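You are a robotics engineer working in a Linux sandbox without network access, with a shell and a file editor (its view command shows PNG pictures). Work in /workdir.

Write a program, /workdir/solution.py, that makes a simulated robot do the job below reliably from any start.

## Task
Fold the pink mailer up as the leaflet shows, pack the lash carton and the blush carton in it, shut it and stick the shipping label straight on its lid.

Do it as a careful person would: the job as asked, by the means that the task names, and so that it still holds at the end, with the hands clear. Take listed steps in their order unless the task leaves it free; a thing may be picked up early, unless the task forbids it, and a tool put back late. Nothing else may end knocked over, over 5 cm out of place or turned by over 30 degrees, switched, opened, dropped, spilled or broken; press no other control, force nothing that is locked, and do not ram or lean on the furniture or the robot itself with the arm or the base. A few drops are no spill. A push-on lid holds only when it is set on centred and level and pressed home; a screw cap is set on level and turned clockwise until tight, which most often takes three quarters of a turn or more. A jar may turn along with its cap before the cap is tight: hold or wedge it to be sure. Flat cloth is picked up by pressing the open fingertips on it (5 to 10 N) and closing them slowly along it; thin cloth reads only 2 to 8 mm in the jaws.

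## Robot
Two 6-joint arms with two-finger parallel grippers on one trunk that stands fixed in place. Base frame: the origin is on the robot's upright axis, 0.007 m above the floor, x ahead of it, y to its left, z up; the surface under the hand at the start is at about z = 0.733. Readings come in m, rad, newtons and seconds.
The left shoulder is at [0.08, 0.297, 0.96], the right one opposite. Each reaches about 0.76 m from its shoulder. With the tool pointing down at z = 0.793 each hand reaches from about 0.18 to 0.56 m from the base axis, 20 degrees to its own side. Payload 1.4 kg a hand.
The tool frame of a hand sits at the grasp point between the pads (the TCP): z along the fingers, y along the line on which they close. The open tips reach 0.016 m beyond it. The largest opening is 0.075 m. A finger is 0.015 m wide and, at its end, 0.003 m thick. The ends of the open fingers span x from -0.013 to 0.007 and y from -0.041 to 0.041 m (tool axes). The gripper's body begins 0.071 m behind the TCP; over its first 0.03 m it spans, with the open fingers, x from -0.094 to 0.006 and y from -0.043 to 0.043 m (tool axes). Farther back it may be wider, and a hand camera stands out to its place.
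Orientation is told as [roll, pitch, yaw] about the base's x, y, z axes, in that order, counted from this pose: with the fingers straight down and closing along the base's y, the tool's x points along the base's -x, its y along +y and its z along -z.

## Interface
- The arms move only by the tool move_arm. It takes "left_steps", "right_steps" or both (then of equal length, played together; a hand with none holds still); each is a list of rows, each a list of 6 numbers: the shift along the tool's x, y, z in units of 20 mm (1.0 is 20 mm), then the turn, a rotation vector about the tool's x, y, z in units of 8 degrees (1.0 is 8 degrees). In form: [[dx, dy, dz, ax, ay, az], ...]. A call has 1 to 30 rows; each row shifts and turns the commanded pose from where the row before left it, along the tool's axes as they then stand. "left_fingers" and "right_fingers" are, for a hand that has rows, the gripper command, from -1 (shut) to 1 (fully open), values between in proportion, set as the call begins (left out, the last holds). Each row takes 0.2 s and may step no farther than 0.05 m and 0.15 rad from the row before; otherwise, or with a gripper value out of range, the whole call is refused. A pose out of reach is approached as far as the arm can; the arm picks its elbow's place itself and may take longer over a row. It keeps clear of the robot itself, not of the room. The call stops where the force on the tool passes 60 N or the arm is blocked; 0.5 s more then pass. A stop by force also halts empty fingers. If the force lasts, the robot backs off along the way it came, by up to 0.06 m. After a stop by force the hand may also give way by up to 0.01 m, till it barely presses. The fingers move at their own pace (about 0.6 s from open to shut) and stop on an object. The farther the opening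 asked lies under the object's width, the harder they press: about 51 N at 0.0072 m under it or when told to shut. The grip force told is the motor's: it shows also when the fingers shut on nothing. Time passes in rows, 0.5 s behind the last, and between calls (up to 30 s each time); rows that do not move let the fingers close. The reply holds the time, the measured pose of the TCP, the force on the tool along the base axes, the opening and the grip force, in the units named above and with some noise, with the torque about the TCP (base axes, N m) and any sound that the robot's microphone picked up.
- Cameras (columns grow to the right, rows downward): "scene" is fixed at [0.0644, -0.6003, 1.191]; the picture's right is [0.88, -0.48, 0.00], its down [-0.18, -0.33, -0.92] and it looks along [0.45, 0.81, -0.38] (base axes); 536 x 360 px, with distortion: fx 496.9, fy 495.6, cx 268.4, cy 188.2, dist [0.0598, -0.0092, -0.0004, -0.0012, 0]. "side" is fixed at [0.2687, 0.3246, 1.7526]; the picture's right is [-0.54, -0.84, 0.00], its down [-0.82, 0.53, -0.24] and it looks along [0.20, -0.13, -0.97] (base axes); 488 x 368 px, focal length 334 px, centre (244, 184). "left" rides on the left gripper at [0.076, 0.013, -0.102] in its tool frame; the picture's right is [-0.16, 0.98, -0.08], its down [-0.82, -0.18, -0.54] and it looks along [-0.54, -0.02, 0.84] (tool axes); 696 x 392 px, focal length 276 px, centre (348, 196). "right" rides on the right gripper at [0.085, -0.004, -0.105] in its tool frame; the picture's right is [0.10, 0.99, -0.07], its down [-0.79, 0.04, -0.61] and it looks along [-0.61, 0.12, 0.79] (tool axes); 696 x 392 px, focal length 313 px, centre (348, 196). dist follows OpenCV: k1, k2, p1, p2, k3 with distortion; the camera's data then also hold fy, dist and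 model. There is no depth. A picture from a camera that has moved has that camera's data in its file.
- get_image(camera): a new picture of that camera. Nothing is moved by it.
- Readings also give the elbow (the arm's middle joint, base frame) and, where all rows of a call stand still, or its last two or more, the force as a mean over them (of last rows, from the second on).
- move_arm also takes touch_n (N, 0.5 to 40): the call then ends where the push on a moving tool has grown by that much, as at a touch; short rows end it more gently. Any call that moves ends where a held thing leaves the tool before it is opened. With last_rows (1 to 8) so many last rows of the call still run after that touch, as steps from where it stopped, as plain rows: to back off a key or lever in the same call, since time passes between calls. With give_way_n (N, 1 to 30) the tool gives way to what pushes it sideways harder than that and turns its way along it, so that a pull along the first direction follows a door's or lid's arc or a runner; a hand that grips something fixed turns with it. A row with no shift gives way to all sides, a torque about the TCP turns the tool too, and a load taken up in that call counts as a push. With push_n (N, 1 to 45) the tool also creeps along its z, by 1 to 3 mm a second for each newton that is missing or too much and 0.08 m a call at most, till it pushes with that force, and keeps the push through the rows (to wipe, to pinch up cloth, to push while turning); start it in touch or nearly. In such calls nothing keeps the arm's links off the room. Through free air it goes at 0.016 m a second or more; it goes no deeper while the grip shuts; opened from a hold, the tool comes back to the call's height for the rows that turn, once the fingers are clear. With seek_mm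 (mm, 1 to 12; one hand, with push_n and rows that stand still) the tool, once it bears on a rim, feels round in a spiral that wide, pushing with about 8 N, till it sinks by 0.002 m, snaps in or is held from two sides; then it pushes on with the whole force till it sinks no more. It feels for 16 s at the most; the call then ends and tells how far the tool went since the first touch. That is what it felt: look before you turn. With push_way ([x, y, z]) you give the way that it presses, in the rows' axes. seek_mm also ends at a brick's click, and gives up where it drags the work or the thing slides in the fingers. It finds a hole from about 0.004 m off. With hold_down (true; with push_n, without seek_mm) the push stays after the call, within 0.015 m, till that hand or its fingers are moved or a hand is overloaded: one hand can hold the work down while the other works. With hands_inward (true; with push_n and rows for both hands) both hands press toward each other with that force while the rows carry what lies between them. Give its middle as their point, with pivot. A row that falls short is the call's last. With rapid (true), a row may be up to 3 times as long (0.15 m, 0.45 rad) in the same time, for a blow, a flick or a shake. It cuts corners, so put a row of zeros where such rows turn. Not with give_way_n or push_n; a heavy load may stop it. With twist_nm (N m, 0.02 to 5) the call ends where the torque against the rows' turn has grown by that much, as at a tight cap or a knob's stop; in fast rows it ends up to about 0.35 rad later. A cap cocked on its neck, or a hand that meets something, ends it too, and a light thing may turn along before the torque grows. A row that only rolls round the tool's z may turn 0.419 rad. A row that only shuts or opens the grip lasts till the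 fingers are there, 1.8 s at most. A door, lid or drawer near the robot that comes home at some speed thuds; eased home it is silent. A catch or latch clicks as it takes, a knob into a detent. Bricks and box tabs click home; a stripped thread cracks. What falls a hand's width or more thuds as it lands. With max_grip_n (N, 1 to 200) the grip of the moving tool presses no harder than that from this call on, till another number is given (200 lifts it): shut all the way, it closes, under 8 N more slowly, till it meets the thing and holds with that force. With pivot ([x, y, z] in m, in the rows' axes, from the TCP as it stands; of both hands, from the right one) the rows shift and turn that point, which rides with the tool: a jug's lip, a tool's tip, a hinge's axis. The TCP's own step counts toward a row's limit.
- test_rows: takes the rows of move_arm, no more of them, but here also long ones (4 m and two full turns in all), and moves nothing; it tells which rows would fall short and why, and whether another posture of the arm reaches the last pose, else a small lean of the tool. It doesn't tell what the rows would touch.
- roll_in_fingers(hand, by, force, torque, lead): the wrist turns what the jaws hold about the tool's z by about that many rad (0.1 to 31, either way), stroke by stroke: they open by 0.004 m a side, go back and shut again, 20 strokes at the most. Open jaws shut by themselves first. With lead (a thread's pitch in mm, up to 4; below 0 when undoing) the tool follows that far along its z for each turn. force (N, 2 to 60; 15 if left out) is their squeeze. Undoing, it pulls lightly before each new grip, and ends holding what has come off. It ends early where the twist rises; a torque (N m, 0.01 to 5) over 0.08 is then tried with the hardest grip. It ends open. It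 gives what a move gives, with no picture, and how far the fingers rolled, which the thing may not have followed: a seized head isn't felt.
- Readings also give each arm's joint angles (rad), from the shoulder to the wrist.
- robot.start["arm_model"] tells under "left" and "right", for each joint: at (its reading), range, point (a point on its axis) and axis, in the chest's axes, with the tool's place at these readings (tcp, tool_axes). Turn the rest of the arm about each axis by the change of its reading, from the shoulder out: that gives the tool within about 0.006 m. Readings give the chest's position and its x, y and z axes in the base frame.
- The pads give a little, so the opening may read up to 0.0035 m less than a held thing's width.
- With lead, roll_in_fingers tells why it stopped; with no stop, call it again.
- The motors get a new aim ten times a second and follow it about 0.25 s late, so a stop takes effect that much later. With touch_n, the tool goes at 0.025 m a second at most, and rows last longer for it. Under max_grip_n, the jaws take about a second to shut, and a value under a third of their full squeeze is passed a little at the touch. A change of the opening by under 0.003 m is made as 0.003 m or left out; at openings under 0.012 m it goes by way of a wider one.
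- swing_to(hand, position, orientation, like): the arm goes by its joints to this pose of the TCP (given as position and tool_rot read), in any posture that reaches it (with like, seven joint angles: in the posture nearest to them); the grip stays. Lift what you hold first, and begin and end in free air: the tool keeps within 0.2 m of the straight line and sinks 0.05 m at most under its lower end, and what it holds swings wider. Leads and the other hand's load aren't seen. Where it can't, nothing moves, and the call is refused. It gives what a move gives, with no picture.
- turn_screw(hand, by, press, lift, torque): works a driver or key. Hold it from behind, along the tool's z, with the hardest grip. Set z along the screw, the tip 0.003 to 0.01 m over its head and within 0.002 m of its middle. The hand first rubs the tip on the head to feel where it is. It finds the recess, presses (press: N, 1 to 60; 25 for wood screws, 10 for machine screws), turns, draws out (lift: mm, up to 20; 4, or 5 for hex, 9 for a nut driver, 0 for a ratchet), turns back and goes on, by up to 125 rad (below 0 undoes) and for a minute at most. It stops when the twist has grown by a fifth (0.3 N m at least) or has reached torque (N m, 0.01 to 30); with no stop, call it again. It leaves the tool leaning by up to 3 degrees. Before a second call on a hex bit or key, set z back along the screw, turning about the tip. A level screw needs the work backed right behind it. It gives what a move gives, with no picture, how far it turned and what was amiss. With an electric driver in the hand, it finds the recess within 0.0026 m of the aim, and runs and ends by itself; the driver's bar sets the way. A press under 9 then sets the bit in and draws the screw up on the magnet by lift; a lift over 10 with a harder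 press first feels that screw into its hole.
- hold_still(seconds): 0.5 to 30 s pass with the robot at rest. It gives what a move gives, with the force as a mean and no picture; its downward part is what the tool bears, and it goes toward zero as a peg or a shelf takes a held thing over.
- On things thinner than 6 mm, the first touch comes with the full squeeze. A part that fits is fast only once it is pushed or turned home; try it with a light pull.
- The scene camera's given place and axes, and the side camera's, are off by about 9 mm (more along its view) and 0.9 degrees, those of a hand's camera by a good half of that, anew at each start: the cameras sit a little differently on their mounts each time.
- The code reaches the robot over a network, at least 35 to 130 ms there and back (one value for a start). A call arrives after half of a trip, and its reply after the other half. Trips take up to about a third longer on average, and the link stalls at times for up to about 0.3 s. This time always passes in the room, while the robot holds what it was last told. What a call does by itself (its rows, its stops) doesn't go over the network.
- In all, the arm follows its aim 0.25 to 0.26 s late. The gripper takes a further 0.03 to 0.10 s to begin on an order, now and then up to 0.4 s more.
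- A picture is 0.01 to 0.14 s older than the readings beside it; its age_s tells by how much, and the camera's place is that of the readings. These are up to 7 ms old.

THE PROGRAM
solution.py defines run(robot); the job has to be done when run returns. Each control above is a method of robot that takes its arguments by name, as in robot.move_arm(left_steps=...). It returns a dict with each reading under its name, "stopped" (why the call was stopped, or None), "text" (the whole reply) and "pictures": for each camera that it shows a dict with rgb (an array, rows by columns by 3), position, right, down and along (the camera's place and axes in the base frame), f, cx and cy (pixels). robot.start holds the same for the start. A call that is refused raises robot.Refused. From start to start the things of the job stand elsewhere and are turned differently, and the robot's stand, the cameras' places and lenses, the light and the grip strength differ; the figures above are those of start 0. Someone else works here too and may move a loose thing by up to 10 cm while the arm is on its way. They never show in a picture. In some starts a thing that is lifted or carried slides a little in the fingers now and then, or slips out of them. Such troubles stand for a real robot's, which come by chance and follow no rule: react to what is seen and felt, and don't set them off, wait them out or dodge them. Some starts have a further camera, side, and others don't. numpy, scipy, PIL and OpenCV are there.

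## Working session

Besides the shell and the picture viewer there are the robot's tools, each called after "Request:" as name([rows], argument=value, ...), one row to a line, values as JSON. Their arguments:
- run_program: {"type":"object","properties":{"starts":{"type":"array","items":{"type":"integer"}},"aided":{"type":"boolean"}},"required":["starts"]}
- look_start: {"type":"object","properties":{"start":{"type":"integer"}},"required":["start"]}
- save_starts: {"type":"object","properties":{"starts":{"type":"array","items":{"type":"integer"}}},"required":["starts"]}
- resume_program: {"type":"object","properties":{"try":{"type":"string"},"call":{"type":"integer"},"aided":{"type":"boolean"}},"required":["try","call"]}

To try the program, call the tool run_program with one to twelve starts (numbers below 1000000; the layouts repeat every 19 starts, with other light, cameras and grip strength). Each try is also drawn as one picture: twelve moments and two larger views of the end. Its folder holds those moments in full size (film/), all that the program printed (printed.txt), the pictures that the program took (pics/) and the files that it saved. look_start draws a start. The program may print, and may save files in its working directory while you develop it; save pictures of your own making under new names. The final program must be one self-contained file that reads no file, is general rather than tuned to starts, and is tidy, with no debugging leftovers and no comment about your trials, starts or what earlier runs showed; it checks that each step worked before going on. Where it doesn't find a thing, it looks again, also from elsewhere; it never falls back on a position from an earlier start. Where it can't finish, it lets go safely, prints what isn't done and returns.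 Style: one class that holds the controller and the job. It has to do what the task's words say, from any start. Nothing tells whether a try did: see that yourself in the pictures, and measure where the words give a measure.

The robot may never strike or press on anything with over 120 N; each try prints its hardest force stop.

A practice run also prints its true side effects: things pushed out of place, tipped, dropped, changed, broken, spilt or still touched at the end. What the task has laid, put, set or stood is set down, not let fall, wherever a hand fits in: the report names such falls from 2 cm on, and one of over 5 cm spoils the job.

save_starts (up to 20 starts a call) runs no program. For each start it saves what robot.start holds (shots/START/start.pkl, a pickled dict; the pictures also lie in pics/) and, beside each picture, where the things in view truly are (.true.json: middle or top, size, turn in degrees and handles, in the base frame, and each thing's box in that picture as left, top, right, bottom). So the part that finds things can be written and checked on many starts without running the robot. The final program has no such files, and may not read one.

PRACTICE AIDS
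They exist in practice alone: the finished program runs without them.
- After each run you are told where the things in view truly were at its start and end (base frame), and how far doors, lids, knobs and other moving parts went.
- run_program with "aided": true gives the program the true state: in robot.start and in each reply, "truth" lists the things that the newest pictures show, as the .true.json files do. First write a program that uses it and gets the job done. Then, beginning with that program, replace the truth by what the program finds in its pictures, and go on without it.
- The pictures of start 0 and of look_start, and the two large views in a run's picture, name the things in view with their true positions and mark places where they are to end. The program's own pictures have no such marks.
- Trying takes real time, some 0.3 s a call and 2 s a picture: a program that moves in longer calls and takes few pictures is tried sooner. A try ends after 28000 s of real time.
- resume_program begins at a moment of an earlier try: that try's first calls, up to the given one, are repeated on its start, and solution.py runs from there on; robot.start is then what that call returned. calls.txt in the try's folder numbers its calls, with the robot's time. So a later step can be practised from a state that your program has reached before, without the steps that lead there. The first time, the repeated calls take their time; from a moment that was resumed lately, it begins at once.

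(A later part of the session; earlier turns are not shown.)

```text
truly, at the end (base frame, m): shipping label middle [0.436, 0.032, 0.794], turned -92.0 degrees; pink mailer left wall top middle [0.44, 0.129, 0.795], turned to 87.3 degrees (shut 90.0, open 0.0); pink mailer right wall top middle [0.433, -0.061, 0.795], turned to 87.2 degrees (shut 90.0, open 0.0); pink mailer left outer wall middle [0.44, 0.132, 0.763], turned to 89.6 degrees (shut 90.0, open 0.0); pink mailer left inner wall middle [0.44, 0.125, 0.764], turned to 92.1 degrees (shut 90.0, open 0.0); pink mailer right outer wall middle [0.433, -0.065, 0.763], turned to 89.6 degrees (shut 90.0, open 0.0); pink mailer right lid wing middle [0.435, -0.052, 0.769], turned to 91.7 degrees (shut 90.0, open 0.0); pink mailer right inner wall middle [0.433, -0.057, 0.764], turned to 92.2 degrees (shut 90.0, open 0.0); pink mailer lid middle [0.437, 0.034, 0.792], turned to 91.5 degrees (shut 90.0, open 0.0); label feeder middle [0.522, -0.346, 0.768], turned -98.0 degrees; pink mailer front wall middle [0.38, 0.036, 0.763], turned to 89.4 degrees (shut 90.0, open 0.0); pink mailer tuck flap middle [0.383, 0.036, 0.762], turned to 88.1 degrees (shut 90.0, open 0.0); pink mailer back wall middle [0.492, 0.032, 0.763], turned to 90.9 degrees (shut 90.0, open 0.0)
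truly, parts that move: pink mailer right front ear turns from 90 (shut) to 0 (open) degrees: -0 at the start, -0.5 to 170.6 on the way, 89.5 at the end; pink mailer front wall turns from 90 (shut) to 0 (open) degrees: 0 at the start, 0 to 124.6 on the way, 89.4 at the end; pink mailer right outer wall turns from 90 (shut) to 0 (open) degrees: -0 at the start, -2 to 90.4 on the way, 89.6 at the end; pink mailer right wall top turns from 90 (shut) to 0 (open) degrees: 0 at the start, 0 to 98.1 on the way, 87.2 at the end; pink mailer right inner wall turns from 90 (shut) to 0 (open) degrees: 0 at the start, -0.2 to 107.5 on the way, 92.2 at the end; pink mailer left front ear turns from 90 (shut) to 0 (open) degrees: -0 at the start, -0 to 157.7 on the way, 89.5 at the end; pink mailer right back ear turns from 90 (shut) to 0 (open) degrees: 0 at the start, -45 to 168 on the way, 89.5 at the end; pink mailer back wall turns from 90 (shut) to 0 (open) degrees: -0 at the start, -0 to 162.4 on the way, 90.9 at the end

start 1049: the program ran to its end; ended at 821 s after 568 calls; force stops 0; side effects: none; picture: runs/143_start1049/film.png
truly, at the start (base frame, m): pink mailer middle [0.383, 0.061, 0.742], turned -61.0 degrees; lash carton middle [0.612, 0.335, 0.749], turned -119.0 degrees; pink mailer inside top [0.386, 0.063, 0.744], turned -61.0 degrees; blush carton middle [0.444, 0.355, 0.75], turned -107.0 degrees; shipping label middle [0.52, -0.219, 0.816], turned -123.0 degrees; pink mailer right front ear middle [0.365, -0.086, 0.742], turned to -0.0 degrees (shut 90.0, open 0.0); pink mailer left inner wall middle [0.286, 0.235, 0.742], turned to 0.0 degrees (shut 90.0, open 0.0); pink mailer left back ear middle [0.4, 0.208, 0.742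], turned to 0.0 degrees (shut 90.0, open 0.0); pink mailer left wall top middle [0.303, 0.205, 0.742], turned to 0.0 degrees (shut 90.0, open 0.0); pink mailer front wall middle [0.306, 0.019, 0.742], turned to 0.0 degrees (shut 90.0, open 0.0); pink mailer left outer wall middle [0.32, 0.175, 0.742], turned to -0.0 degrees (shut 90.0, open 0.0); pink mailer right outer wall middle [0.446, -0.052, 0.742], turned to -0.0 degrees (shut 90.0, open 0.0); pink mailer left lid wing middle [0.482, 0.242, 0.742], turned to 0.0 degrees (shut 90.0, open 0.0); pink mailer right wall top middle [0.463, -0.083, 0.742], turned to 0.0 degrees (shut 90.0, open 0.0); pink mailer right inner wall middle [0.479, -0.113, 0.742], turned to 0.0 degrees (shut 90.0, open 0.0); pink mailer left front ear middle [0.249, 0.124, 0.742], turned to -0.0 degrees (shut 90.0, open 0.0)
truly, at the end (base frame, m): shipping label middle [0.422, 0.067, 0.805], turned -93.0 degrees; pink mailer left wall top middle [0.429, 0.165, 0.806], turned to 86.9 degrees (shut 90.0, open 0.0); pink mailer right wall top middle [0.419, -0.026, 0.806], turned to 88.0 degrees (shut 90.0, open 0.0); pink mailer left outer wall middle [0.429, 0.168, 0.774], turned to 89.6 degrees (shut 90.0, open 0.0); pink mailer right outer wall middle [0.419, -0.029, 0.774], turned to 89.6 degrees (shut 90.0, open 0.0); pink mailer left inner wall middle [0.429, 0.161, 0.775], turned to 92.4 degrees (shut 90.0, open 0.0); pink mailer right lid wing middle [0.421, -0.018, 0.78], turned to 89.1 degrees (shut 90.0, open 0.0); pink mailer right inner wall middle [0.42, -0.022, 0.775], turned to 91.4 degrees (shut 90.0, open 0.0); label feeder middle [0.553, -0.241, 0.778], turned -123.0 degrees; pink mailer lid middle [0.425, 0.069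, 0.803], turned to 91.5 degrees (shut 90.0, open 0.0); pink mailer front wall middle [0.367, 0.072, 0.774], turned to 89.4 degrees (shut 90.0, open 0.0); pink mailer tuck flap middle [0.37, 0.072, 0.773], turned to 88.1 degrees (shut 90.0, open 0.0); pink mailer back wall middle [0.48, 0.067, 0.774], turned to 90.9 degrees (shut 90.0, open 0.0); mailer leaflet middle [0.796, 0.146, 0.874], turned -88.0 degrees; wax strip box middle [0.806, 0.46, 0.816], turned -48.0 degrees
truly, parts that move: pink mailer right front ear turns from 90 (shut) to 0 (open) degrees: -0 at the start, -0.7 to 165.2 on the way, 89.5 at the end; pink mailer left inner wall turns from 90 (shut) to 0 (open) degrees: 0 at the start, 0 to 105.7 on the way, 92.4 at the end; pink mailer left back ear turns from 90 (shut) to 0 (open) degrees: 0 at the start, -78.8 to 172 on the way, 89.5 at the end; pink mailer left wall top turns from 90 (shut) to 0 (open) degrees: 0 at the start, 0 to 98.5 on the way, 86.9 at the end; pink mailer front wall turns from 90 (shut) to 0 (open) degrees: 0 at the start, 0 to 123.1 on the way, 89.4 at the end; pink mailer left outer wall turns from 90 (shut) to 0 (open) degrees: -0 at the start, -4.4 to 90.4 on the way, 89.6 at the end; pink mailer right outer wall turns from 90 (shut) to 0 (open) degrees: -0 at the start, -2.6 to 90.4 on the way, 89.6 at the end; pink mailer left lid wing turns from 90 (shut) to 0 (open) degrees: 0 at the start, 0 to 168.3 on the way, 92.1 at the end

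start 1050: the program ran to its end; ended at 855 s after 619 calls; force stops 0; side effects: none; picture: runs/143_start1050/film.png
truly, at the start (base frame, m): pink mailer middle [0.424, 0.062, 0.737], turned 134.0 degrees; lash carton middle [0.475, 0.383, 0.744], turned 7.0 degrees; pink mailer inside top [0.421, 0.059, 0.738], turned 134.0 degrees; blush carton middle [0.636, 0.342, 0.745], turned -109.0 degrees; shipping label middle [0.467, -0.303, 0.81], turned -67.0 degrees; pink mailer lid middle [0.299, -0.06, 0.737], turned to -0.0 degrees (shut 90.0, open 0.0); pink mailer right lid wing middle [0.222, 0.018, 0.737], turned to 0.0 degrees (shut 90.0, open 0.0); pink mailer tuck flap middle [0.24, -0.118, 0.737], turned to -0.0 degrees (shut 90.0, open 0.0); pink mailer back wall middle [0.361, 0.0, 0.737], turned to -0.0 degrees (shut 90.0, open 0.0); pink mailer right back ear middle [0.278, 0.087, 0.737], turned to 0.0 degrees (shut 90.0, open 0.0); pink mailer left lid wing middle [0.376, -0.139, 0.737], turned to 0.0 degrees (shut 90.0, open 0.0); pink mailer left back ear middle [0.446, -0.084, 0.737], turned to 0.0 degrees (shut 90.0, open 0.0); pink mailer right outer wall middle [0.333, 0.155, 0.737], turned to -0.0 degrees (shut 90.0, open 0.0); pink mailer right wall top middle [0.309, 0.18, 0.737], turned to -0.0 degrees (shut 90.0, open 0.0); pink mailer right inner wall middle [0.285, 0.204, 0.737], turned to 0.0 degrees (shut 90.0, open 0.0); pink mailer left outer wall middle [0.515, -0.031, 0.737], turned to -0.0 degrees (shut 90.0, open 0.0)
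truly, at the end (base frame, m): shipping label middle [0.442, 0.016, 0.799], turned -93.0 degrees; pink mailer left wall top middle [0.446, 0.111, 0.8], turned to 85.6 degrees (shut 90.0, open 0.0); pink mailer right wall top middle [0.435, -0.079, 0.8], turned to 87.0 degrees (shut 90.0, open 0.0); pink mailer left outer wall middle [0.447, 0.114, 0.769], turned to 89.6 degrees (shut 90.0, open 0.0); pink mailer left inner wall middle [0.446, 0.107, 0.769], turned to 93.7 degrees (shut 90.0, open 0.0); pink mailer right outer wall middle [0.435, -0.082, 0.769], turned to 89.6 degrees (shut 90.0, open 0.0); pink mailer right lid wing middle [0.437, -0.071, 0.774], turned to 89.1 degrees (shut 90.0, open 0.0); pink mailer right inner wall middle [0.435, -0.075, 0.769], turned to 92.3 degrees (shut 90.0, open 0.0); label feeder middle [0.504, -0.287, 0.773], turned -67.0 degrees; pink mailer lid middle [0.441, 0.016, 0.797], turned to 91.4 degrees (shut 90.0, open 0.0); pink mailer front wall middle [0.384, 0.019, 0.768], turned to 89.3 degrees (shut 90.0, open 0.0); pink mailer tuck flap middle [0.387, 0.019, 0.767], turned to 88.2 degrees (shut 90.0, open 0.0); pink mailer back wall middle [0.497, 0.013, 0.768], turned to 91.0 degrees (shut 90.0, open 0.0); mailer leaflet middle [0.796, 0.034, 0.868], turned -91.0 degrees
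truly, parts that move: pink mailer lid turns from 90 (shut) to 0 (open) degrees: -0 at the start, -66.8 to 91.4 on the way, 91.4 at the end; pink mailer right lid wing turns from 90 (shut) to 0 (open) degrees: 0 at the start, 0 to 159 on the way, 89.1 at the end; pink mailer tuck flap turns from 90 (shut) to 0 (open) degrees: -0 at the start, -0 to 123.2 on the way, 88.2 at the end; pink mailer back wall turns from 90 (shut) to 0 (open) degrees: -0 at the start, -0 to 156.1 on the way, 91 at the end; pink mailer right back ear turns from 90 (shut) to 0 (open) degrees: 0 at the start, -78.3 to 166.7 on the way, 89.5 at the end; pink mailer left lid wing turns from 90 (shut) to 0 (open) degrees: 0 at the start, 0 to 170.5 on the way, 92.4 at the end; pink mailer left back ear turns from 90 (shut) to 0 (open) degrees: 0 at the start, -78.3 to 172 on the way, 89.5 at the end; pink mailer right outer wall turns from 90 (shut) to 0 (open) degrees: -0 at the start, -1.3 to 90.4 on the way, 89.6 at the end

start 1051: the program ran to its end; ended at 966 s after 689 calls; force stops 0; side effects: none; picture: runs/143_start1051/film.png
truly, at the start (base frame, m): pink mailer middle [0.543, -0.074, 0.745], turned 85.0 degrees; lash carton middle [0.442, 0.169, 0.751], turned 150.0 degrees; pink mailer inside top [0.539, -0.074, 0.746], turned 85.0 degrees; blush carton middle [0.713, 0.104, 0.752], turned -174.0 degrees; shipping label middle [0.279, -0.461, 0.818], turned -108.0 degrees; pink mailer left lid wing middle [0.359, -0.17, 0.745], turned to 0.0 degrees (shut 90.0, open 0.0); pink mailer left back ear middle [0.446, -0.187, 0.745], turned to 0.0 degrees (shut 90.0, open 0.0); pink mailer lid middle [0.369, -0.06, 0.745], turned to -0.0 degrees (shut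 90.0, open 0.0); pink mailer tuck flap middle [0.286, -0.053, 0.745], turned to -0.0 degrees (shut 90.0, open 0.0); pink mailer back wall middle [0.455, -0.067, 0.745], turned to -0.0 degrees (shut 90.0, open 0.0); pink mailer left outer wall middle [0.532, -0.204, 0.745], turned to -0.0 degrees (shut 90.0, open 0.0); pink mailer left wall top middle [0.529, -0.239, 0.745], turned to 0.0 degrees (shut 90.0, open 0.0); pink mailer left inner wall middle [0.526, -0.273, 0.745], turned to 0.0 degrees (shut 90.0, open 0.0); pink mailer right lid wing middle [0.378, 0.05, 0.745], turned to 0.0 degrees (shut 90.0, open 0.0); label feeder middle [0.317, -0.473, 0.781], turned -108.0 degrees; pink mailer right back ear middle [0.467, 0.052, 0.745], turned to 0.0 degrees (shut 90.0, open 0.0)
truly, at the end (base frame, m): shipping label middle [0.428, 0.018, 0.807], turned -72.0 degrees; pink mailer left wall top middle [0.408, 0.106, 0.808], turned to 85.7 degrees (shut 90.0, open 0.0); pink mailer right wall top middle [0.46, -0.077, 0.808], turned to 86.4 degrees (shut 90.0, open 0.0); pink mailer left outer wall middle [0.407, 0.109, 0.776], turned to 89.6 degrees (shut 90.0, open 0.0); pink mailer right outer wall middle [0.461, -0.081, 0.776], turned to 89.6 degrees (shut 90.0, open 0.0); pink mailer left inner wall middle [0.409, 0.102, 0.777], turned to 93.6 degrees (shut 90.0, open 0.0); pink mailer right lid wing middle [0.459, -0.07, 0.782], turned to 89.1 degrees (shut 90.0, open 0.0); pink mailer right inner wall middle [0.459, -0.074, 0.777], turned to 92.9 degrees (shut 90.0, open 0.0); pink mailer lid middle [0.434, 0.014, 0.805], turned to 91.4 degrees (shut 90.0, open 0.0); pink mailer front wall middle [0.379, -0.001, 0.776], turned to 89.4 degrees (shut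 90.0, open 0.0); pink mailer tuck flap middle [0.382, -0.001, 0.775], turned to 88.2 degrees (shut 90.0, open 0.0); pink mailer back wall middle [0.487, 0.03, 0.776], turned to 91.0 degrees (shut 90.0, open 0.0); label feeder middle [0.317, -0.474, 0.781], turned -108.0 degrees; mailer leaflet middle [0.826, -0.167, 0.876], turned -104.0 degrees
truly, parts that move: pink mailer left lid wing turns from 90 (shut) to 0 (open) degrees: 0 at the start, 0 to 167 on the way, 93.5 at the end; pink mailer left back ear turns from 90 (shut) to 0 (open) degrees: 0 at the start, -78.7 to 172 on the way, 89.5 at the end; pink mailer lid turns from 90 (shut) to 0 (open) degrees: -0 at the start, -69.2 to 91.5 on the way, 91.4 at the end; pink mailer tuck flap turns from 90 (shut) to 0 (open) degrees: -0 at the start, -0 to 120.8 on the way, 88.2 at the end; pink mailer back wall turns from 90 (shut) to 0 (open) degrees: -0 at the start, -0 to 162.4 on the way, 91 at the end; pink mailer left outer wall turns from 90 (shut) to 0 (open) degrees: -0 at the start, -12.6 to 90.4 on the way, 89.6 at the end; pink mailer left wall top turns from 90 (shut) to 0 (open) degrees: 0 at the start, 0 to 98 on the way, 85.7 at the end; pink mailer left inner wall turns from 90 (shut) to 0 (open) degrees: 0 at the start, -0.1 to 103.7 on the way, 93.6 at the end
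Trouble while shutting the lid: the tuck flap did not stay in.
```

```bash
cd /workdir && cat > q.sh <<'E'
#!/bin/bash
# q.sh run pattern [width]
grep -E "$2" runs/$1/out.txt | sed -E 's/(lbe|lfe|liw|low|lwt|rbe|rfe|riw|row|rwt)=[-0-9]+ //g; s/ +/ /g' | cut -c1-${3:-150}
E
chmod +x q.sh; for s in 1036 1042 1051; do echo $s; ./q.sh 143_start$s "hooked|\] above l|\] in1|\] turn |\] out l|\] shut|TROUB" | sed -E 's/(bw|fw|llw|rlw)=[-0-9]+ //g; s/F\[[^]]*\] w[0-9.]+ r/r/'; done
```

```text
1036
[574 766.8] hooked l[ 0 2 -1] r[-1 3 -2] F[-2 5 -1] w46.4 box[-4 5 0] -1 l=60 tf=115
[577 770.7] above l[1 2 0] r[ 1 0 -4] F[-1 4 -0] w0.0 box[-2 6 0] -2 l=60 tf=114
[579 772.8] in16 l[-1 -1 -3] r[ 3 -7 0] F[ 2 -3 6] w0.0 box[-1 4 0] -5 l=67 tf=116
[582 774.1] turn l[ -9 -9 -18] r[ -3 -20 2] F[-1 2 8] w0.0 box[ -8 -17 0] -3 l=73 tf=121
[585 776.0] out l[-18 -6 -28] r[ -9 -32 12] F[-0 -2 11] w0.0 box[-16 -44 3] -3 tilt2 l=68 tf=114
[589 781.3] shut l[-3 0 1] r[ 0 -3 -6] F[ 2 -6 -1] w0.0 box[-13 -14 0] -12 l=51 tf=55
TROUBLE shut:2164 the tuck flap did not stay in
[623 810.1] hooked l[3 4 3] r[0 5 0] F[ 2 -3 -0] w45.6 box[-2 6 0] -1 l=59 tf=114
[626 814.0] above l[3 5 3] r[-2 0 -3] F[-3 5 -1] w0.0 box[-0 9 0] -2 l=59 tf=112
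[629 816.8] in18 l[ 0 -2 -1] r[ 1 -8 2] F[-2 5 8] w0.0 box[3 4 0] -7 l=68 tf=115
[632 818.3] turn l[ -3 -8 -13] r[ 1 -17 -2] F[ 0 -1 5] w0.0 box[ 1 -14 0] -4 l=79 tf=118
[635 820.2] out l[ 1 0 -5] r[ 6 -17 -15] F[-1 -1 4] w0.0 box[ 6 -16 0] -1 l=91 tf=88
[639 825.8] shut l[-1 1 0] r[-2 0 -5] F[ 0 -0 -0] w0.0 box[-1 -6 0] 1 l=86 tf=94
1042
[522 756.6] hooked l[1 1 0] r[ 0 0 -3] F[ 0 -2 1] w45.6 box[-1 0 0] 0 l=59 tf=116
[525 760.8] above l[1 1 0] r[ 0 0 -6] F[-0 5 0] w0.0 box[-1 0 0] -1 l=59 tf=116
[536 770.9] in124 l[ 1 0 -2] r[ 7 65 -4] F[-1 5 20] w0.0 box[-1 0 0] -1 l=66 tf=114
[539 772.9] turn l[ 0 -2 -3] r[ 14 30 -16] F[1 6 3] w0.0 box[ -1 -20 0] -10 l=35 tf=67
[542 775.0] out l[ 2 2 -2] r[ 14 30 -14] F[1 4 5] w0.0 box[ -1 -20 0] -10 l=36 tf=67
[546 780.6] shut l[-1 2 2] r[ 2 0 -11] F[-0 0 -1] w0.0 box[ -2 -31 0] -14 l=37 tf=67
TROUBLE shut:2164 the tuck flap did not stay in
[578 811.5] hooked l[2 3 0] r[ 2 0 -2] F[-1 2 -2] w46.2 box[-1 1 0] -0 l=59 tf=116
[581 815.7] above l[2 3 0] r[ 0 1 -3] F[-1 1 -1] w0.0 box[-1 1 0] -0 l=59 tf=116
[592 825.8] in124 l[ 2 0 -2] r[ 4 61 0] F[-2 6 19] w0.0 box[-1 1 0] -1 l=66 tf=113
[595 827.6] turn l[ 0 -1 -3] r[ 0 38 -3] F[0 5 4] w0.0 box[-1 -4 0] -2 l=54 tf=104
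[598 829.7] out l[ -4 7 -10] r[ 1 38 -1] F[2 5 6] w0.0 box[-1 -4 0] -2 l=55 tf=69
[602 836.0] shut l[ 0 0 -1] r[ 2 4 -4] F[-2 2 1] w0.0 box[-1 -5 0] -2 l=54 tf=56
TROUBLE shut:2164 the tuck flap did not stay in
[635 867.5] hooked l[3 4 1] r[ 0 0 -1] F[ 0 -1 -3] w45.8 box[-1 1 0] -0 l=58 tf=116
[638 871.6] above l[2 4 1] r[ 0 0 -4] F[-1 4 -1] w0.0 box[-1 1 0] -0 l=58 tf=116
[649 881.4] in124 l[ 2 0 -1] r[ 4 57 2] F[-2 6 19] w0.0 box[-1 1 0] -0 l=67 tf=112
[652 883.3] turn l[ 0 -1 -4] r[-2 37 -2] F[-1 6 2] w0.0 box[-1 -4 0] -1 l=55 tf=107
[655 885.4] out l[ -4 12 -12] r[-2 36 2] F[1 5 7] w0.0 box[-1 -4 0] -1 l=54 tf=80
[659 891.5] shut l[-1 2 1] r[ 3 4 -4] F[-0 2 -0] w0.0 box[-1 -5 0] -2 l=53 tf=56 BENT{'l': 2}
TROUBLE shut:2164 the tuck flap did not stay in
[693 923.4] hooked l[4 3 3] r[-2 1 0] F[-1 2 -2] w46.4 box[-0 1 0] -0 l=57 tf=115
[696 927.5] above l[4 3 2] r[-2 2 -2] F[-3 3 -1] w0.0 box[-0 1 0] -0 l=58 tf=115
[702 933.5] in114 l[ 3 -3 -1] r[3 5 4] F[ 3 2 18] w0.0 box[-0 1 0] -1 l=74 tf=108
[705 935.0] turn l[-1 -3 -6] r[ 5 -3 -5] F[-0 2 5] w0.0 box[ 1 -6 0] -2 l=81 tf=114
[708 937.2] out l[-3 23 0] r[ 6 -4 -9] F[-1 0 3] w0.0 box[ 1 -6 0] -2 l=88 tf=92
[712 943.3] shut l[2 1 1] r[-1 0 -2] F[-2 2 -1] w0.0 box[ 1 -6 0] -2 l=92 tf=88 BENT{'l': 5}
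1051
[548 788.0] hooked l[ 1 1 -2] r[ 0 1 -2] F[ 0 -1 -1] w46.1 box[3 1 0] -1 l=60 tf=117
[551 792.2] above l[ 1 1 -2] r[ 1 -1 -6] F[-1 4 -1] w0.0 box[4 1 0] -1 l=60 tf=117
[562 802.3] in124 l[ 1 -1 -3] r[ 5 61 2] F[-0 5 21] w0.0 box[4 1 0] -1 l=67 tf=114
[565 804.1] turn l[ 0 -2 -7] r[ 4 45 -5] F[-1 6 4] w0.0 box[ 4 -5 0] -2 l=55 tf=108
[568 806.3] out l[ 0 1 -9] r[ 4 41 -2] F[-0 4 4] w0.0 box[ 4 -6 0] -2 l=54 tf=68
[572 811.9] shut l[-1 1 1] r[ 1 1 -6] F[ 0 -2 -0] w0.0 box[ 4 -12 0] -4 l=54 tf=56
TROUBLE shut:2164 the tuck flap did not stay in
[606 843.4] hooked l[-1 0 -5] r[-1 -1 -3] F[ 0 5 -0] w46.3 box[ 2 -1 0] -2 l=59 tf=117
[609 847.5] above l[ 0 0 -5] r[ 0 -4 -3] F[-1 2 -0] w0.0 box[2 0 0] -2 l=59 tf=117
[617 854.9] in118 l[ 0 -5 -7] r[ 2 12 6] F[ 1 5 20] w0.0 box[2 0 0] -2 l=77 tf=107
[620 856.4] turn l[ -4 -1 -12] r[ 0 2 -4] F[-2 2 4] w0.0 box[ 3 -5 0] -4 l=80 tf=119
[623 858.5] out l[ 3 3 -5] r[ 0 3 -2] F[-1 1 4] w0.0 box[ 2 -6 0] -4 l=80 tf=98
[627 864.7] shut l[-1 1 1] r[ 3 -3 -6] F[-1 1 2] w0.0 box[ 2 -6 0] -3 l=91 tf=88
```

```bash
cd /workdir && sed -n '/state .* packed/,$p' runs/143_start1040/out.txt | sed -E 's/(lbe|lfe|liw|low|lwt|rbe|rfe|riw|row|rwt)=[-0-9]+ //g; s/ +/ /g' | cut -c1-150 | head -40; grep -B3 "state .* packed" runs/143_start1040/out.txt | cut -c1-200;  grep -h "astride" runs/143_start10[3-5]*/out.txt runs/139*/out.txt| grep "llw=-\?[0-9] " | grep "liw=[89]" | sed -E 's/(lbe|lfe|liw|low|lwt|rbe|rfe|riw|row|rwt|bw|fw|rlw|tf)=[-0-9]+ ?//g; s/ +/ /g' | grep "astride l\[" | grep w4 | cut -c1-100
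```

```text
== state 437 packed
[440 624.8] grip r[0 0 1] F[ 1 -1 1] w2.6 box[-1 -0 0] -1 bw=89 fw=90 llw=3 rwt=88
[442 627.5] hold r[ 2 -2 4] F[ 1 -2 15] w2.6 box[ 1 -6 0] -0 bw=89 fw=90 llw=3 l=-39 rwt=88
[447 628.4] seen 3% box[-0 1 0] 7 bw=89 fw=90 llw=3 l=-39 rwt=88
[448 633.6] astride l[-3 0 6] F[-2 7 0] w44.2 box[-0 2 0] -1 bw=89 fw=90 l=-43 BENT{'l': 16}
TROUBLE grip_card:1331 <turn_wing:1677 <bend_flaps:2143 the left hand missed the lid's wing
[462 648.2] seen 3% box[-1 -0 0] -0 bw=89 fw=90 l=-42 BENT{'l': 8}
[465 656.0] grip r[0 0 1] F[-0 -0 1] w2.6 box[-1 -0 0] -0 bw=89 fw=90 rwt=89
[467 658.6] hold r[3 0 4] F[ 1 -2 16] w2.6 box[ 2 -4 0] 0 bw=89 fw=90 rwt=89
[472 659.5] seen 3% box[ 0 -0 0] -1 bw=89 fw=90 l=-42 rwt=89
[473 664.5] astride l[-2 -2 5] F[-1 7 2] w43.6 box[ 0 -0 0] -1 bw=90 fw=90 l=-47 BENT{'l': 18}
TROUBLE grip_card:1331 <turn_wing:1677 <bend_flaps:2143 the left hand missed the lid's wing
[487 679.0] seen 3% box[-1 -0 0] -0 bw=90 fw=90 l=-42 BENT{'l': 10}
[490 687.0] grip r[ 0 -1 1] F[ 1 -0 1] w2.6 box[-1 -0 0] -0 bw=90 fw=90 l=-42 rwt=89
[492 689.5] hold r[3 0 5] F[ 0 0 16] w2.6 box[ 1 -5 0] -0 bw=90 fw=90 rwt=89
[497 690.3] seen 3% box[ 0 -0 0] -1 bw=90 fw=90 l=-42 rwt=89
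[498 695.2] astride l[-2 2 6] F[-2 8 1] w44.6 box[1 0 0] -1 bw=90 fw=90 llw=-3 l=-48 BENT{'l': 17}
TROUBLE grip_card:1331 <turn_wing:1677 <bend_flaps:2143 the left hand missed the lid's wing
[512 709.5] seen 3% box[-2 -0 0] -0 bw=90 fw=90 l=-42 BENT{'l': 9}
[515 717.7] grip r[-1 -1 1] F[ 2 -1 1] w2.6 box[-1 -1 0] -1 bw=90 fw=90 l=-42 rwt=94
[517 720.3] hold r[ 1 -3 4] F[ 5 -4 16] w2.6 box[ 2 -6 0] -0 bw=90 fw=91 l=-42 rwt=94
[522 721.1] seen 3% box[-0 -1 0] -0 bw=90 fw=91 l=-42 rwt=94
[523 726.1] astride l[-5 0 5] F[-1 -5 1] w44.2 box[-0 -1 0] -1 bw=90 fw=91 l=-47 BENT{'l': 17}
TROUBLE grip_card:1331 <turn_wing:1677 <bend_flaps:2143 the left hand missed the lid's wing
FAILED wing1
blush [-45.   -0.    2.7] 0 [50.2 48.7] -5.4
    lash [28.  3. 11.] -179 0    blush [-46.   1.  11.] 91 0    shipping [295. 106.  75.] 42 0
[437 618.3] seen 3% box[-1 2 0] -0 bw=89 fw=90 lbe=90 lfe=90 liw=94 llw=3 low=90 lwt=86 l=-39 rbe=90 rfe=90 riw=91 row=90 rwt=88
== state 437 packed
[427 585.9] astride l[-2 -3 3] F[-1 3 -0] w44.4 box[ 2 -0 0] -0 llw=6 l=-35 BENT{'l': 11}
[484 626.9] astride l[-3 1 -1] F[ 1 -5 -0] w44.1 box[-1 -0 0] -0 llw=8 l=-28 BENT{'l': 7}
[498 695.2] astride l[-2 2 6] F[-2 8 1] w44.6 box[1 0 0] -1 llw=-3 l=-48 BENT{'l': 17}
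[425 599.4] astride l[-2 0 2] F[-1 6 0] w44.2 box[-1 0 0] -1 llw=4 l=-35 BENT{'l': 14}
[421 587.7] astride l[-1 0 2] F[ 0 -9 -1] w44.5 box[ 1 -1 0] -1 llw=7 l=-36 BENT{'l': 11}
[453 627.4] astride l[0 2 3] F[-1 5 -1] w44.4 box[ 4 -0 0] -0 llw=6 l=-37 BENT{'l': 12}
[468 612.7] astride l[0 1 1] F[-1 9 0] w44.2 box[ 2 -1 0] -1 llw=5 l=-37 BENT{'l': 11}
[408 583.1] astride l[-1 1 2] F[-1 6 0] w44.4 box[ 1 -0 0] -0 llw=6 l=-36 BENT{'l': 14}
[459 639.7] astride l[ 1 1 -2] F[-0 9 -1] w44.2 box[4 1 0] -1 llw=3 l=-37 BENT{'l': 13}
[447 635.0] astride l[-1 0 2] F[ 2 -8 -0] w44.3 box[-1 0 0] -0 llw=5 l=-38 BENT{'l': 16}
[426 588.0] astride l[1 2 0] F[ -1 -10 -0] w44.0 box[ 3 -1 0] -1 llw=6 l=-35 BENT{'l': 10}
[410 552.3] astride l[-5 0 0] F[ 1 -0 2] w43.7 box[-1 -0 0] -0 llw=7 l=-27 BENT{'l': 7}
[416 593.5] astride l[-2 2 0] F[-1 9 0] w44.2 box[ 0 -1 0] -1 llw=4 l=-38 BENT{'l': 15}
[421 598.5] astride l[-2 1 1] F[ 1 -7 -0] w44.5 box[1 1 0] -1 llw=4 l=-34 BENT{'l': 14}
[433 602.3] astride l[-3 -3 -2] F[ 0 -6 0] w44.3 box[ 1 -1 0] -0 llw=6 l=-36 BENT{'l': 11}
[406 542.6] astride l[-1 2 3] F[-0 7 -1] w43.5 box[ 1 -2 0] -0 llw=7 l=-37 BENT{'l': 13}
```

```bash
cd /workdir && cat t110.py | cut -c1-260; python3 t110.py 143_start1042 | cut -c1-130 | head -24; python3 t110.py 143_start1051 | cut -c1-130 | head -14
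```

```text
import sys,glob,pickle,re,numpy as np
import solution as S
for run in sum((sorted(glob.glob('runs/'+a+'*')) for a in sys.argv[1:]),[]):
    t=open(run+'/out.txt').read()
    m=re.search(r'\[(\d+) [\d.]+\] hooked',t); e=re.search(r'\[(\d+) [\d.]+\] shut',t)
    if not m or not e: continue
    a,b=int(m[1]),int(e[1]); print('--',run)
    L=pickle.load(open(run+'/log.pkl','rb')); f=sorted(glob.glob(run+'/state_*tuck.pkl'))
    j=S.MailerJob.__new__(S.MailerJob); j.__dict__.update(pickle.load(open(f[0],'rb'))[2])
    for name,k,r,st in L:
        if not a-2<=r.get('n',0)<=b-3 or name!='move_arm': continue
        j.reading=r; j.__dict__.update(pickle.loads(st)); T={t['name']:t for t in r.get('truth') or []}; A=S.true_angles(T)
        I=S.invert(j.box); R=I@j.tip('right'); Lf=I@j.tip('left'); w=j.opening('left')/2; y=Lf[:3,1]*np.sign(Lf[1,1])
        p=R[:3,3]; th=np.arctan2(56.5-p[1],p[2]-64)/S.DEG
        F=lambda h:(j.box[:3,:3].T@np.array(r[h+'_wrist_force'])).round()
        s=f"{r['n']} R{p.round()} th{th:.0f} r{np.hypot(56.5-p[1],p[2]-64):.0f} F{F('right')} horn{(Lf[:3,3]+w*y).round()} low{(Lf[:3,3]-w*y).round()} F{F('left')} l={A.get('lid',0):.0f} tf={A.get('tuck',0):.0f}"
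        print(re.sub(r'\[ +','[',re.sub(r'\.? +',' ',s)).replace('.]',']'))
-- runs/143_start1042
520 R[24 65 30] th-166 r35 F[1 0 0] horn[48 -45 55] low[49 -101 36] F[-0 -1 2] l=50 tf=116
521 R[24 65 30] th-166 r35 F[-0 -0 0] horn[48 -44 39] low[48 -99 15] F[0 -1 2] l=59 tf=116
522 R[24 65 30] th-166 r35 F[0 -2 1] horn[49 -46 39] low[49 -101 15] F[0 1 0] l=59 tf=116
525 R[50 7 130] th37 r82 F[-0 5 0] horn[49 -46 39] low[49 -100 15] F[0 0 0] l=59 tf=116
526 R[50 7 103] th52 r63 F[1 2 2] horn[49 -46 39] low[49 -100 15] F[0 0 1] l=59 tf=116
527 R[52 5 98] th57 r62 F[0 4 7] horn[49 -46 39] low[49 -101 15] F[0 1 -1] l=64 tf=115
528 R[49 12 95] th55 r54 F[-0 6 10] horn[48 -46 38] low[49 -100 15] F[3 2 -0] l=65 tf=114
529 R[49 16 93] th54 r50 F[1 5 11] horn[49 -47 38] low[49 -101 15] F[-1 -0 -1] l=65 tf=114
530 R[49 20 92] th53 r46 F[1 5 13] horn[49 -47 38] low[49 -102 15] F[-0 -2 0] l=66 tf=114
531 R[50 27 88] th51 r39 F[0 4 14] horn[49 -47 38] low[49 -102 15] F[1 -1 0] l=66 tf=114
532 R[51 26 87] th52 r38 F[1 3 17] horn[49 -47 38] low[49 -102 15] F[1 -1 -0] l=66 tf=114
533 R[52 33 85] th48 r32 F[-0 7 19] horn[49 -47 38] low[49 -102 14] F[-1 -2 -0] l=66 tf=114
534 R[52 39 83] th43 r25 F[-1 3 19] horn[49 -47 38] low[49 -102 14] F[-0 -2 0] l=66 tf=114
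535 R[54 52 78] th19 r15 F[-2 6 18] horn[49 -47 38] low[49 -102 14] F[0 -1 1] l=66 tf=114
536 R[57 61 73] th-28 r10 F[-1 5 20] horn[49 -47 38] low[49 -102 14] F[1 -1 0] l=66 tf=114
539 R[64 28 69] th79 r29 F[1 6 3] horn[48 -57 61] low[48 -90 30] F[2 0 0] l=35 tf=69
542 R[64 27 70] th79 r30 F[1 4 5] horn[50 -86 90] low[50 -111 52] F[1 0 -2] l=36 tf=67
-- runs/143_start1051
546 R[24 65 32] th-165 r34 F[-0 3 2] horn[48 -44 53] low[48 -101 34] F[-1 -0 2] l=51 tf=119
547 R[24 65 31] th-165 r34 F[0 1 1] horn[47 -45 36] low[47 -100 13] F[0 -1 2] l=60 tf=117
548 R[24 65 31] th-165 r34 F[0 -1 -1] horn[49 -46 37] low[49 -101 14] F[-3 -1 0] l=60 tf=117
551 R[51 5 130] th38 r83 F[-1 4 -1] horn[49 -46 37] low[49 -101 14] F[-0 -0 -1] l=60 tf=117
552 R[50 6 103] th53 r64 F[1 -1 1] horn[49 -46 37] low[49 -101 14] F[-0 0 0] l=60 tf=116
553 R[51 11 99] th52 r58 F[-1 6 8] horn[49 -46 37] low[49 -101 14] F[-0 -1 -0] l=63 tf=116
554 R[51 14 97] th52 r53 F[0 3 10] horn[49 -47 37] low[49 -102 14] F[-1 -2 1] l=64 tf=115
555 R[51 19 95] th51 r48 F[1 6 12] horn[49 -47 37] low[49 -102 13] F[-1 -1 1] l=64 tf=115
556 R[51 24 93] th49 r44 F[0 8 12] horn[49 -47 37] low[49 -102 13] F[1 -2 1] l=65 tf=115
557 R[52 23 92] th50 r43 F[-0 8 14] horn[49 -47 37] low[49 -102 13] F[-0 -2 1] l=65 tf=115
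558 R[52 23 92] th50 r44 F[1 7 18] horn[49 -48 36] low[49 -103 13] F[-0 -2 -0] l=66 tf=115
559 R[53 35 86] th44 r31 F[-0 3 18] horn[49 -48 36] low[49 -103 13] F[0 -2 1] l=67 tf=114
560 R[53 36 87] th42 r31 F[-0 3 20] horn[49 -48 36] low[49 -103 13] F[-1 -2 2] l=67 tf=114
```

```bash
cd /workdir && python3 t110.py 143 139 | python3 -c "
import sys,re
o=[]
for l in sys.stdin:
    if l.startswith('--'): o.append([l[8:11]+' '+l[-5:-1]]); k=0; continue
    k+=1
    m=re.search(r'R\[(\S+) (\S+) (\S+)\].*?F\[(\S+) (\S+) (\S+)\] horn\[\S+ (\S+) (\S+)\].*l=(\d+)',l)
    if k>4 and int(m[8])<44 and len(o[-1])<8: o[-1].append(f'{m[2]:>3},{m[3]:>3} F{m[5]:>2},{m[6]:>2} l{m[9]}|')
for r in o: print(' '.join(r))"; cat > t114.py <<'E'
import sys,re,sw2,numpy as np
S=sw2.S
go=S.MailerJob.go
def g(j,hand,path,*a,**k):
    go(j,hand,path,*a,**k)
    if hand=='right' and k.get('speed')==60 and len(path)==1:
        p=j.place_of('right'); R=j.robot.rep; A=dict(zip(R.names,R.d.qpos[R.q]/S.DEG)); F=j.box[:3,:3].T@j.reading['right_wrist_force']
        sys.stderr.write(f"{p[1]:3.0f},{p[2]:3.0f} F{F[1]:2.0f},{F[2]:2.0f} l{A['lid']:.0f}| ")
S.MailerJob.go=g
for a in sys.argv[1:]:
    sys.stderr.write(a+' '); t=sw2.one((1,{x.split('=')[0]:float(x.split('=')[1]) for x in a.split(',')}))[2]; sys.stderr.write(('OK' if 'DONE' in t and 'TROUBLE' not in t else 'BAD')+'\n')
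E
python3 t114.py muf=.5,crease=1 muf=.3,crease=1 muf=.2,crease=1 muf=.12,crease=1
```

```text
143 1035   7,105 F 1, 2 l58|  -2, 97 F 7, 8 l66|  -3, 94 F 5,10 l69|  -3, 92 F 3,11 l72|
143 1036   5,104 F-0, 1 l60|  -4, 94 F-3, 6 l67|
143 1041   6,105 F 3,-0 l58|  -5, 96 F-2, 6 l66|  -5, 95 F 4, 9 l68|  -8, 92 F-2,10 l71|
143 1042   7,103 F 2, 2 l59|   5, 98 F 4, 7 l64|  12, 95 F 6,10 l65|  16, 93 F 5,11 l65|  20, 92 F 5,13 l66|  27, 88 F 4,14 l66|  26, 87 F 3,17 l66|
143 1044   7,107 F-0, 2 l58|  -1, 99 F 4, 7 l66|  -1, 97 F 3,12 l68|  -0, 96 F 8,12 l70|  -0, 93 F 2,14 l75|
143 1046   5,104 F 1, 1 l60|   2,101 F 7, 9 l64|   2,101 F 7,12 l65|   2, 98 F 1,12 l69|   2, 97 F 5,16 l70|   2, 95 F 4,17 l73|   1, 93 F 3,18 l74|
143 1047   6,102 F-2, 2 l59|   3, 98 F 4, 8 l65|   4, 97 F 6,10 l66|   5, 96 F-1,12 l67|   6, 95 F 6,15 l68|   6, 93 F 2,16 l71|   4, 90 F 4,18 l72|
143 1048   6,104 F-3, 1 l58|  -0, 97 F 6, 8 l64|  -2, 94 F 5, 9 l67|  -2, 93 F 6,10 l69|
143 1049   9,103 F-5, 2 l60|   3, 97 F-1, 6 l66|   3, 94 F 5,10 l70|   3, 93 F 6,12 l72|   3, 91 F-0,15 l75|
143 1050   7,103 F 1, 2 l59|   1, 96 F 7, 8 l67|   0, 96 F 5, 9 l67|   1, 93 F 1,12 l71|
143 1051   6,103 F-1, 1 l60|  11, 99 F 6, 8 l63|  14, 97 F 3,10 l64|  19, 95 F 6,12 l64|  24, 93 F 8,12 l65|  23, 92 F 8,14 l65|  23, 92 F 7,18 l66|
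139 1007   6,105 F-4, 0 l60|  -1, 98 F-3, 5 l65|  -1, 95 F 4,10 l68|  -1, 93 F 5,11 l70|  -1, 93 F 5,13 l71|  -1, 90 F 4,14 l75|
139 1013   4,105 F 1, 0 l60|   4,100 F 6, 9 l64|   4, 99 F 1,10 l65|   5, 97 F 5,13 l68|   5, 96 F 2,14 l70|   6, 94 F 3,15 l73|   6, 90 F 5,17 l78|
139 1027   5,104 F-3, 2 l60|   1, 97 F 6, 9 l67|   1, 96 F-0, 8 l68|   1, 96 F 7,12 l69|   2, 94 F 3,14 l72|   2, 93 F 4,16 l74|   3, 88 F 2,16 l80|
139 1032   5,108 F-0, 1 l58|   0, 99 F 4, 6 l66|  -0, 97 F 5, 9 l68|  -1, 96 F 3,10 l69|  -1, 95 F 3,12 l71|  -0, 92 F 3,13 l76|   1, 81 F 1,16 l87|
139 1035   8,105 F 5, 2 l58|   0, 98 F 0, 6 l63|  -9, 90 F 7, 9 l72|
139 1036   6,111 F 6, 1 l60|  -6, 98 F-3, 6 l65| -11, 93 F-1, 7 l70| -13, 89 F-2, 8 l74|
139 1040   5,102 F 1, 2 l60|   5, 98 F 6, 9 l65|   4, 96 F 5,10 l68|   5, 94 F 5,14 l70|   5, 92 F 1,13 l73|   5, 92 F 0,16 l74|   7, 86 F 2,16 l83|
139 1041   7,107 F 4, 1 l57|   2,105 F 4, 8 l58|  -6,100 F 3, 8 l63| -11, 89 F 1, 9 l73|
139 1042   6,103 F 6, 0 l58|  11, 97 F 8, 6 l62|  12, 94 F 7, 8 l65|  14, 93 F 8,11 l66|  21, 90 F 4,12 l66|
139 1043   5,103 F 1, 3 l61|   1, 97 F-2, 8 l66|   2, 96 F-2, 9 l67|   2, 94 F-2,10 l69|   2, 93 F 4,14 l71|   2, 91 F 4,16 l74|
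139 1044   7,102 F 7, 8 l61|  -2, 92 F 3, 6 l70|  -2, 91 F-0,11 l71|
139 1045   5,104 F 4, 2 l60|  -1, 94 F 5, 7 l67|  -1, 94 F 5, 9 l67|  -1, 92 F 1,11 l70|muf=.5,crease=1   6,104 F 2, 1 l57|   1, 96 F 4, 7 l66|   0, 94 F 7, 9 l68|   0, 93 F 7,12 l69| OK
muf=.3,crease=1  14,111 F 2, 3 l47|   5, 92 F 4, 5 l67|   5, 92 F 8, 8 l68| OK
muf=.2,crease=1  16,112 F 2, 3 l41|  24,104 F 6, 8 l42|  28,100 F 7, 9 l42|  32, 95 F 7,10 l41|  36, 89 F 8,11 l41|  41, 83 F 9,11 l40|  47, 76 F 9,11 l40| BAD
muf=.12,crease=1  16,111 F 2, 3 l42|  25,101 F 6, 7 l42|  28, 97 F 7, 8 l42|  33, 92 F 8, 9 l42|  37, 86 F 8,10 l42|  43, 79 F 9,10 l41| BAD
```

```bash
cd /workdir && python3 t111.py 143_start1036 | cut -c1-130 | tail -8; for s in 1035 1041 1044 1046 1047 1048 1049 1050; do ./q.sh 143_start$s "\] in1|\] turn |\] out l" | grep tf= | sed -E 's/(bw|fw|llw|rlw)=[-0-9]+ //g; s/F\[[^]]*\] w[0-9.]+ //g; s/^[^]]*\] //' | paste - - - ; done; sed -n 575,590p runs/143_start1036/calls.txt | cut -c1-100
```

```text
hooked horn[53 8 38] low[55 -46 14] pitch 25 l=60 tf=115 fw=90
in16 horn[52 10 35] low[56 -45 14] pitch 24 l=67 tf=116 fw=89
turn horn[50 15 43] low[51 -20 15] pitch 39 l=73 tf=121 fw=87
out horn[50 12 55] low[48 -18 21] pitch 49 l=68 tf=114 fw=85
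hooked horn[53 8 42] low[54 -48 17] pitch 24 l=59 tf=114 fw=90
in18 horn[51 10 37] low[57 -44 14] pitch 26 l=68 tf=115 fw=89
turn horn[47 12 49] low[49 -23 20] pitch 40 l=79 tf=118 fw=87
out horn[43 -14 86] low[44 -40 48] pitch 55 l=91 tf=89 fw=89
in110 l[-1 -3 -3] r[-1 -4 1] box[2 1 0] -5 l=72 tf=112	turn l[ -7 -6 -15] r[ -2 -17 -1] box[ -1 -14 0] -5 l=78 tf=121	out l[ 1 3 -3] r[ 4 -15 -9] box[ 8 -12 0] -4 l=88 tf=92
in110 l[-4 -5 -4] r[ 1 -9 1] box[ 2 -2 0] -8 l=71 tf=114	turn l[ -5 -8 -11] r[ 1 -15 -3] box[ 1 -14 0] -5 l=78 tf=120	out l[2 1 0] r[ 7 -10 -10] box[ 8 -10 0] -4 l=88 tf=92
in112 l[ 1 -5 -4] r[0 0 4] box[3 2 0] -4 l=75 tf=110	turn l[ -4 -10 -15] r[ -2 -15 -1] box[ 1 -15 0] -5 l=80 tf=119	out l[4 0 1] r[ 6 -15 -10] box[ 10 -14 0] -4 l=91 tf=88
in116 l[ 0 -3 -3] r[-1 2 9] box[3 0 0] -1 l=74 tf=110	turn l[ -6 -6 -14] r[ -4 -11 -1] box[ 1 -9 0] -4 l=80 tf=119	out l[-1 0 -5] r[ -4 -16 1] box[ -1 -18 0] -4 l=80 tf=97
in116 l[ 1 -2 -1] r[0 5 6] box[ 1 -0 0] -0 l=72 tf=111	turn l[ -6 -6 -13] r[-2 -9 -3] box[ -1 -11 0] -3 l=78 tf=119	out l[2 1 0] r[ -2 -10 0] box[ -2 -14 0] -4 l=78 tf=98
in110 l[-3 -4 -4] r[ 1 -3 2] box[-0 -1 0] -4 l=69 tf=112	turn l[ -4 -6 -10] r[ 2 -10 -1] box[ -1 -10 0] -4 l=76 tf=118	out l[ 1 1 -3] r[ 4 -8 -6] box[ 1 -9 0] -4 l=83 tf=95
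in112 l[-5 -4 -6] r[2 3 3] box[3 0 0] -6 l=75 tf=110	turn l[ -6 -5 -10] r[ 4 -6 -2] box[ 5 -10 0] -5 l=80 tf=119	out l[-1 2 -2] r[ 6 -7 -12] box[ 8 -10 0] -5 l=91 tf=88
in110 l[-2 -3 -4] r[2 0 2] box[-1 5 0] -4 l=72 tf=112	turn l[ -6 -6 -15] r[ 2 -12 -3] box[-2 -7 0] -5 l=79 tf=121	out l[ 2 3 -3] r[ 7 -11 -8] box[ 3 -9 0] -4 l=86 tf=93
575 766.9 s get_image
576 766.9 s get_image
577 770.7 s move_arm
578 771.9 s move_arm
579 772.8 s move_arm
580 772.9 s get_image
581 772.9 s get_image
582 774.1 s move_arm
583 774.2 s get_image
584 774.2 s get_image
585 776.0 s move_arm
586 776.1 s get_image
587 776.1 s get_image
588 780.0 s move_arm
589 781.3 s move_arm
590 781.3 s get_image
```

```bash
cd /workdir; grep -n "\.fing\|\.pad\|\.tip" rep.py | cut -c1-700
```

```text
108:                if q[a1]+q[a2]>165*D and min(q[:2])>78*D and 5+max([0]+[v for k_,v in s.touch.items() if k_.startswith((H+'.fin',H+'.tip',H+'.sli')) and k_.endswith((h+' inner',h+' top'))])>13: s.relax[a1]=s.relax[a2]=9
```

```bash
cd /workdir && grep -n "fing\|'pad\|tip" rep.py | sed -n 1,12p | cut -c1-900; ls -t runs/143_start1036/*.png | head -0; ls runs/143_start1036 | grep -i "png\|jpg" | tr '\n' ' ' | cut -c1-1500
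```

```text
12:def finger(s): return [np.array([(x,s*y,z) for z,xb,t in SEC[i:i+2] for x in(xb,6.5) for y in(1,t)]) for i in range(4)]+[box(-95,-58,s*.5,s*12,-56,-42),np.array([(x,s*y,z) for z,xb,t in((15.5,-5.5,1.6),(-21,-20,7)) for x in(xb,6) for y in(0,t)])]
74:                W+=f'<body name="{h}f{q}" gravcomp="1"><inertial pos="0 0 -.03" mass=".07" diaginertia="3e-5 3e-5 3e-5"/><joint name="{h}f{q}" type="slide" axis="0 {q} 0" range="0 .0375" damping="300" armature="1" solreflimit="0.004 1"/>'+''.join(g(H+['tip','fing','fin','fin','fin','pad'][i],V,['arm','pad'][i==5]) for i,V in enumerate(finger(q)))+'</body>'
108:                if q[a1]+q[a2]>165*D and min(q[:2])>78*D and 5+max([0]+[v for k_,v in s.touch.items() if k_.startswith((H+'.fin',H+'.tip',H+'.sli')) and k_.endswith((h+' inner',h+' top'))])>13: s.relax[a1]=s.relax[a2]=9
118:                        if a1[2:]=='pad' and b1 in S.PANELS and f[0]>1: pads.setdefault((h,b1),set()).add(max(d.contact.geom[i]))
132:            r[h+'_wrist_force']=w[:3]; r[h+'_torque']=w[3:]; r[h+'_gripper_width']=max(0,q[6]+q[7]); r[h+'_finger_force']=-d.actuator_force[8*i+6]
139:            if h+'_fingers' in k:
140:                w=(k[h+'_fingers']+1)*37.5; o=1e3*s.d.qpos[s.qa[h]:][6:8].sum(); s.grip[h]=o-3 if 1.8<o-w<3 else w
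film.png 
```

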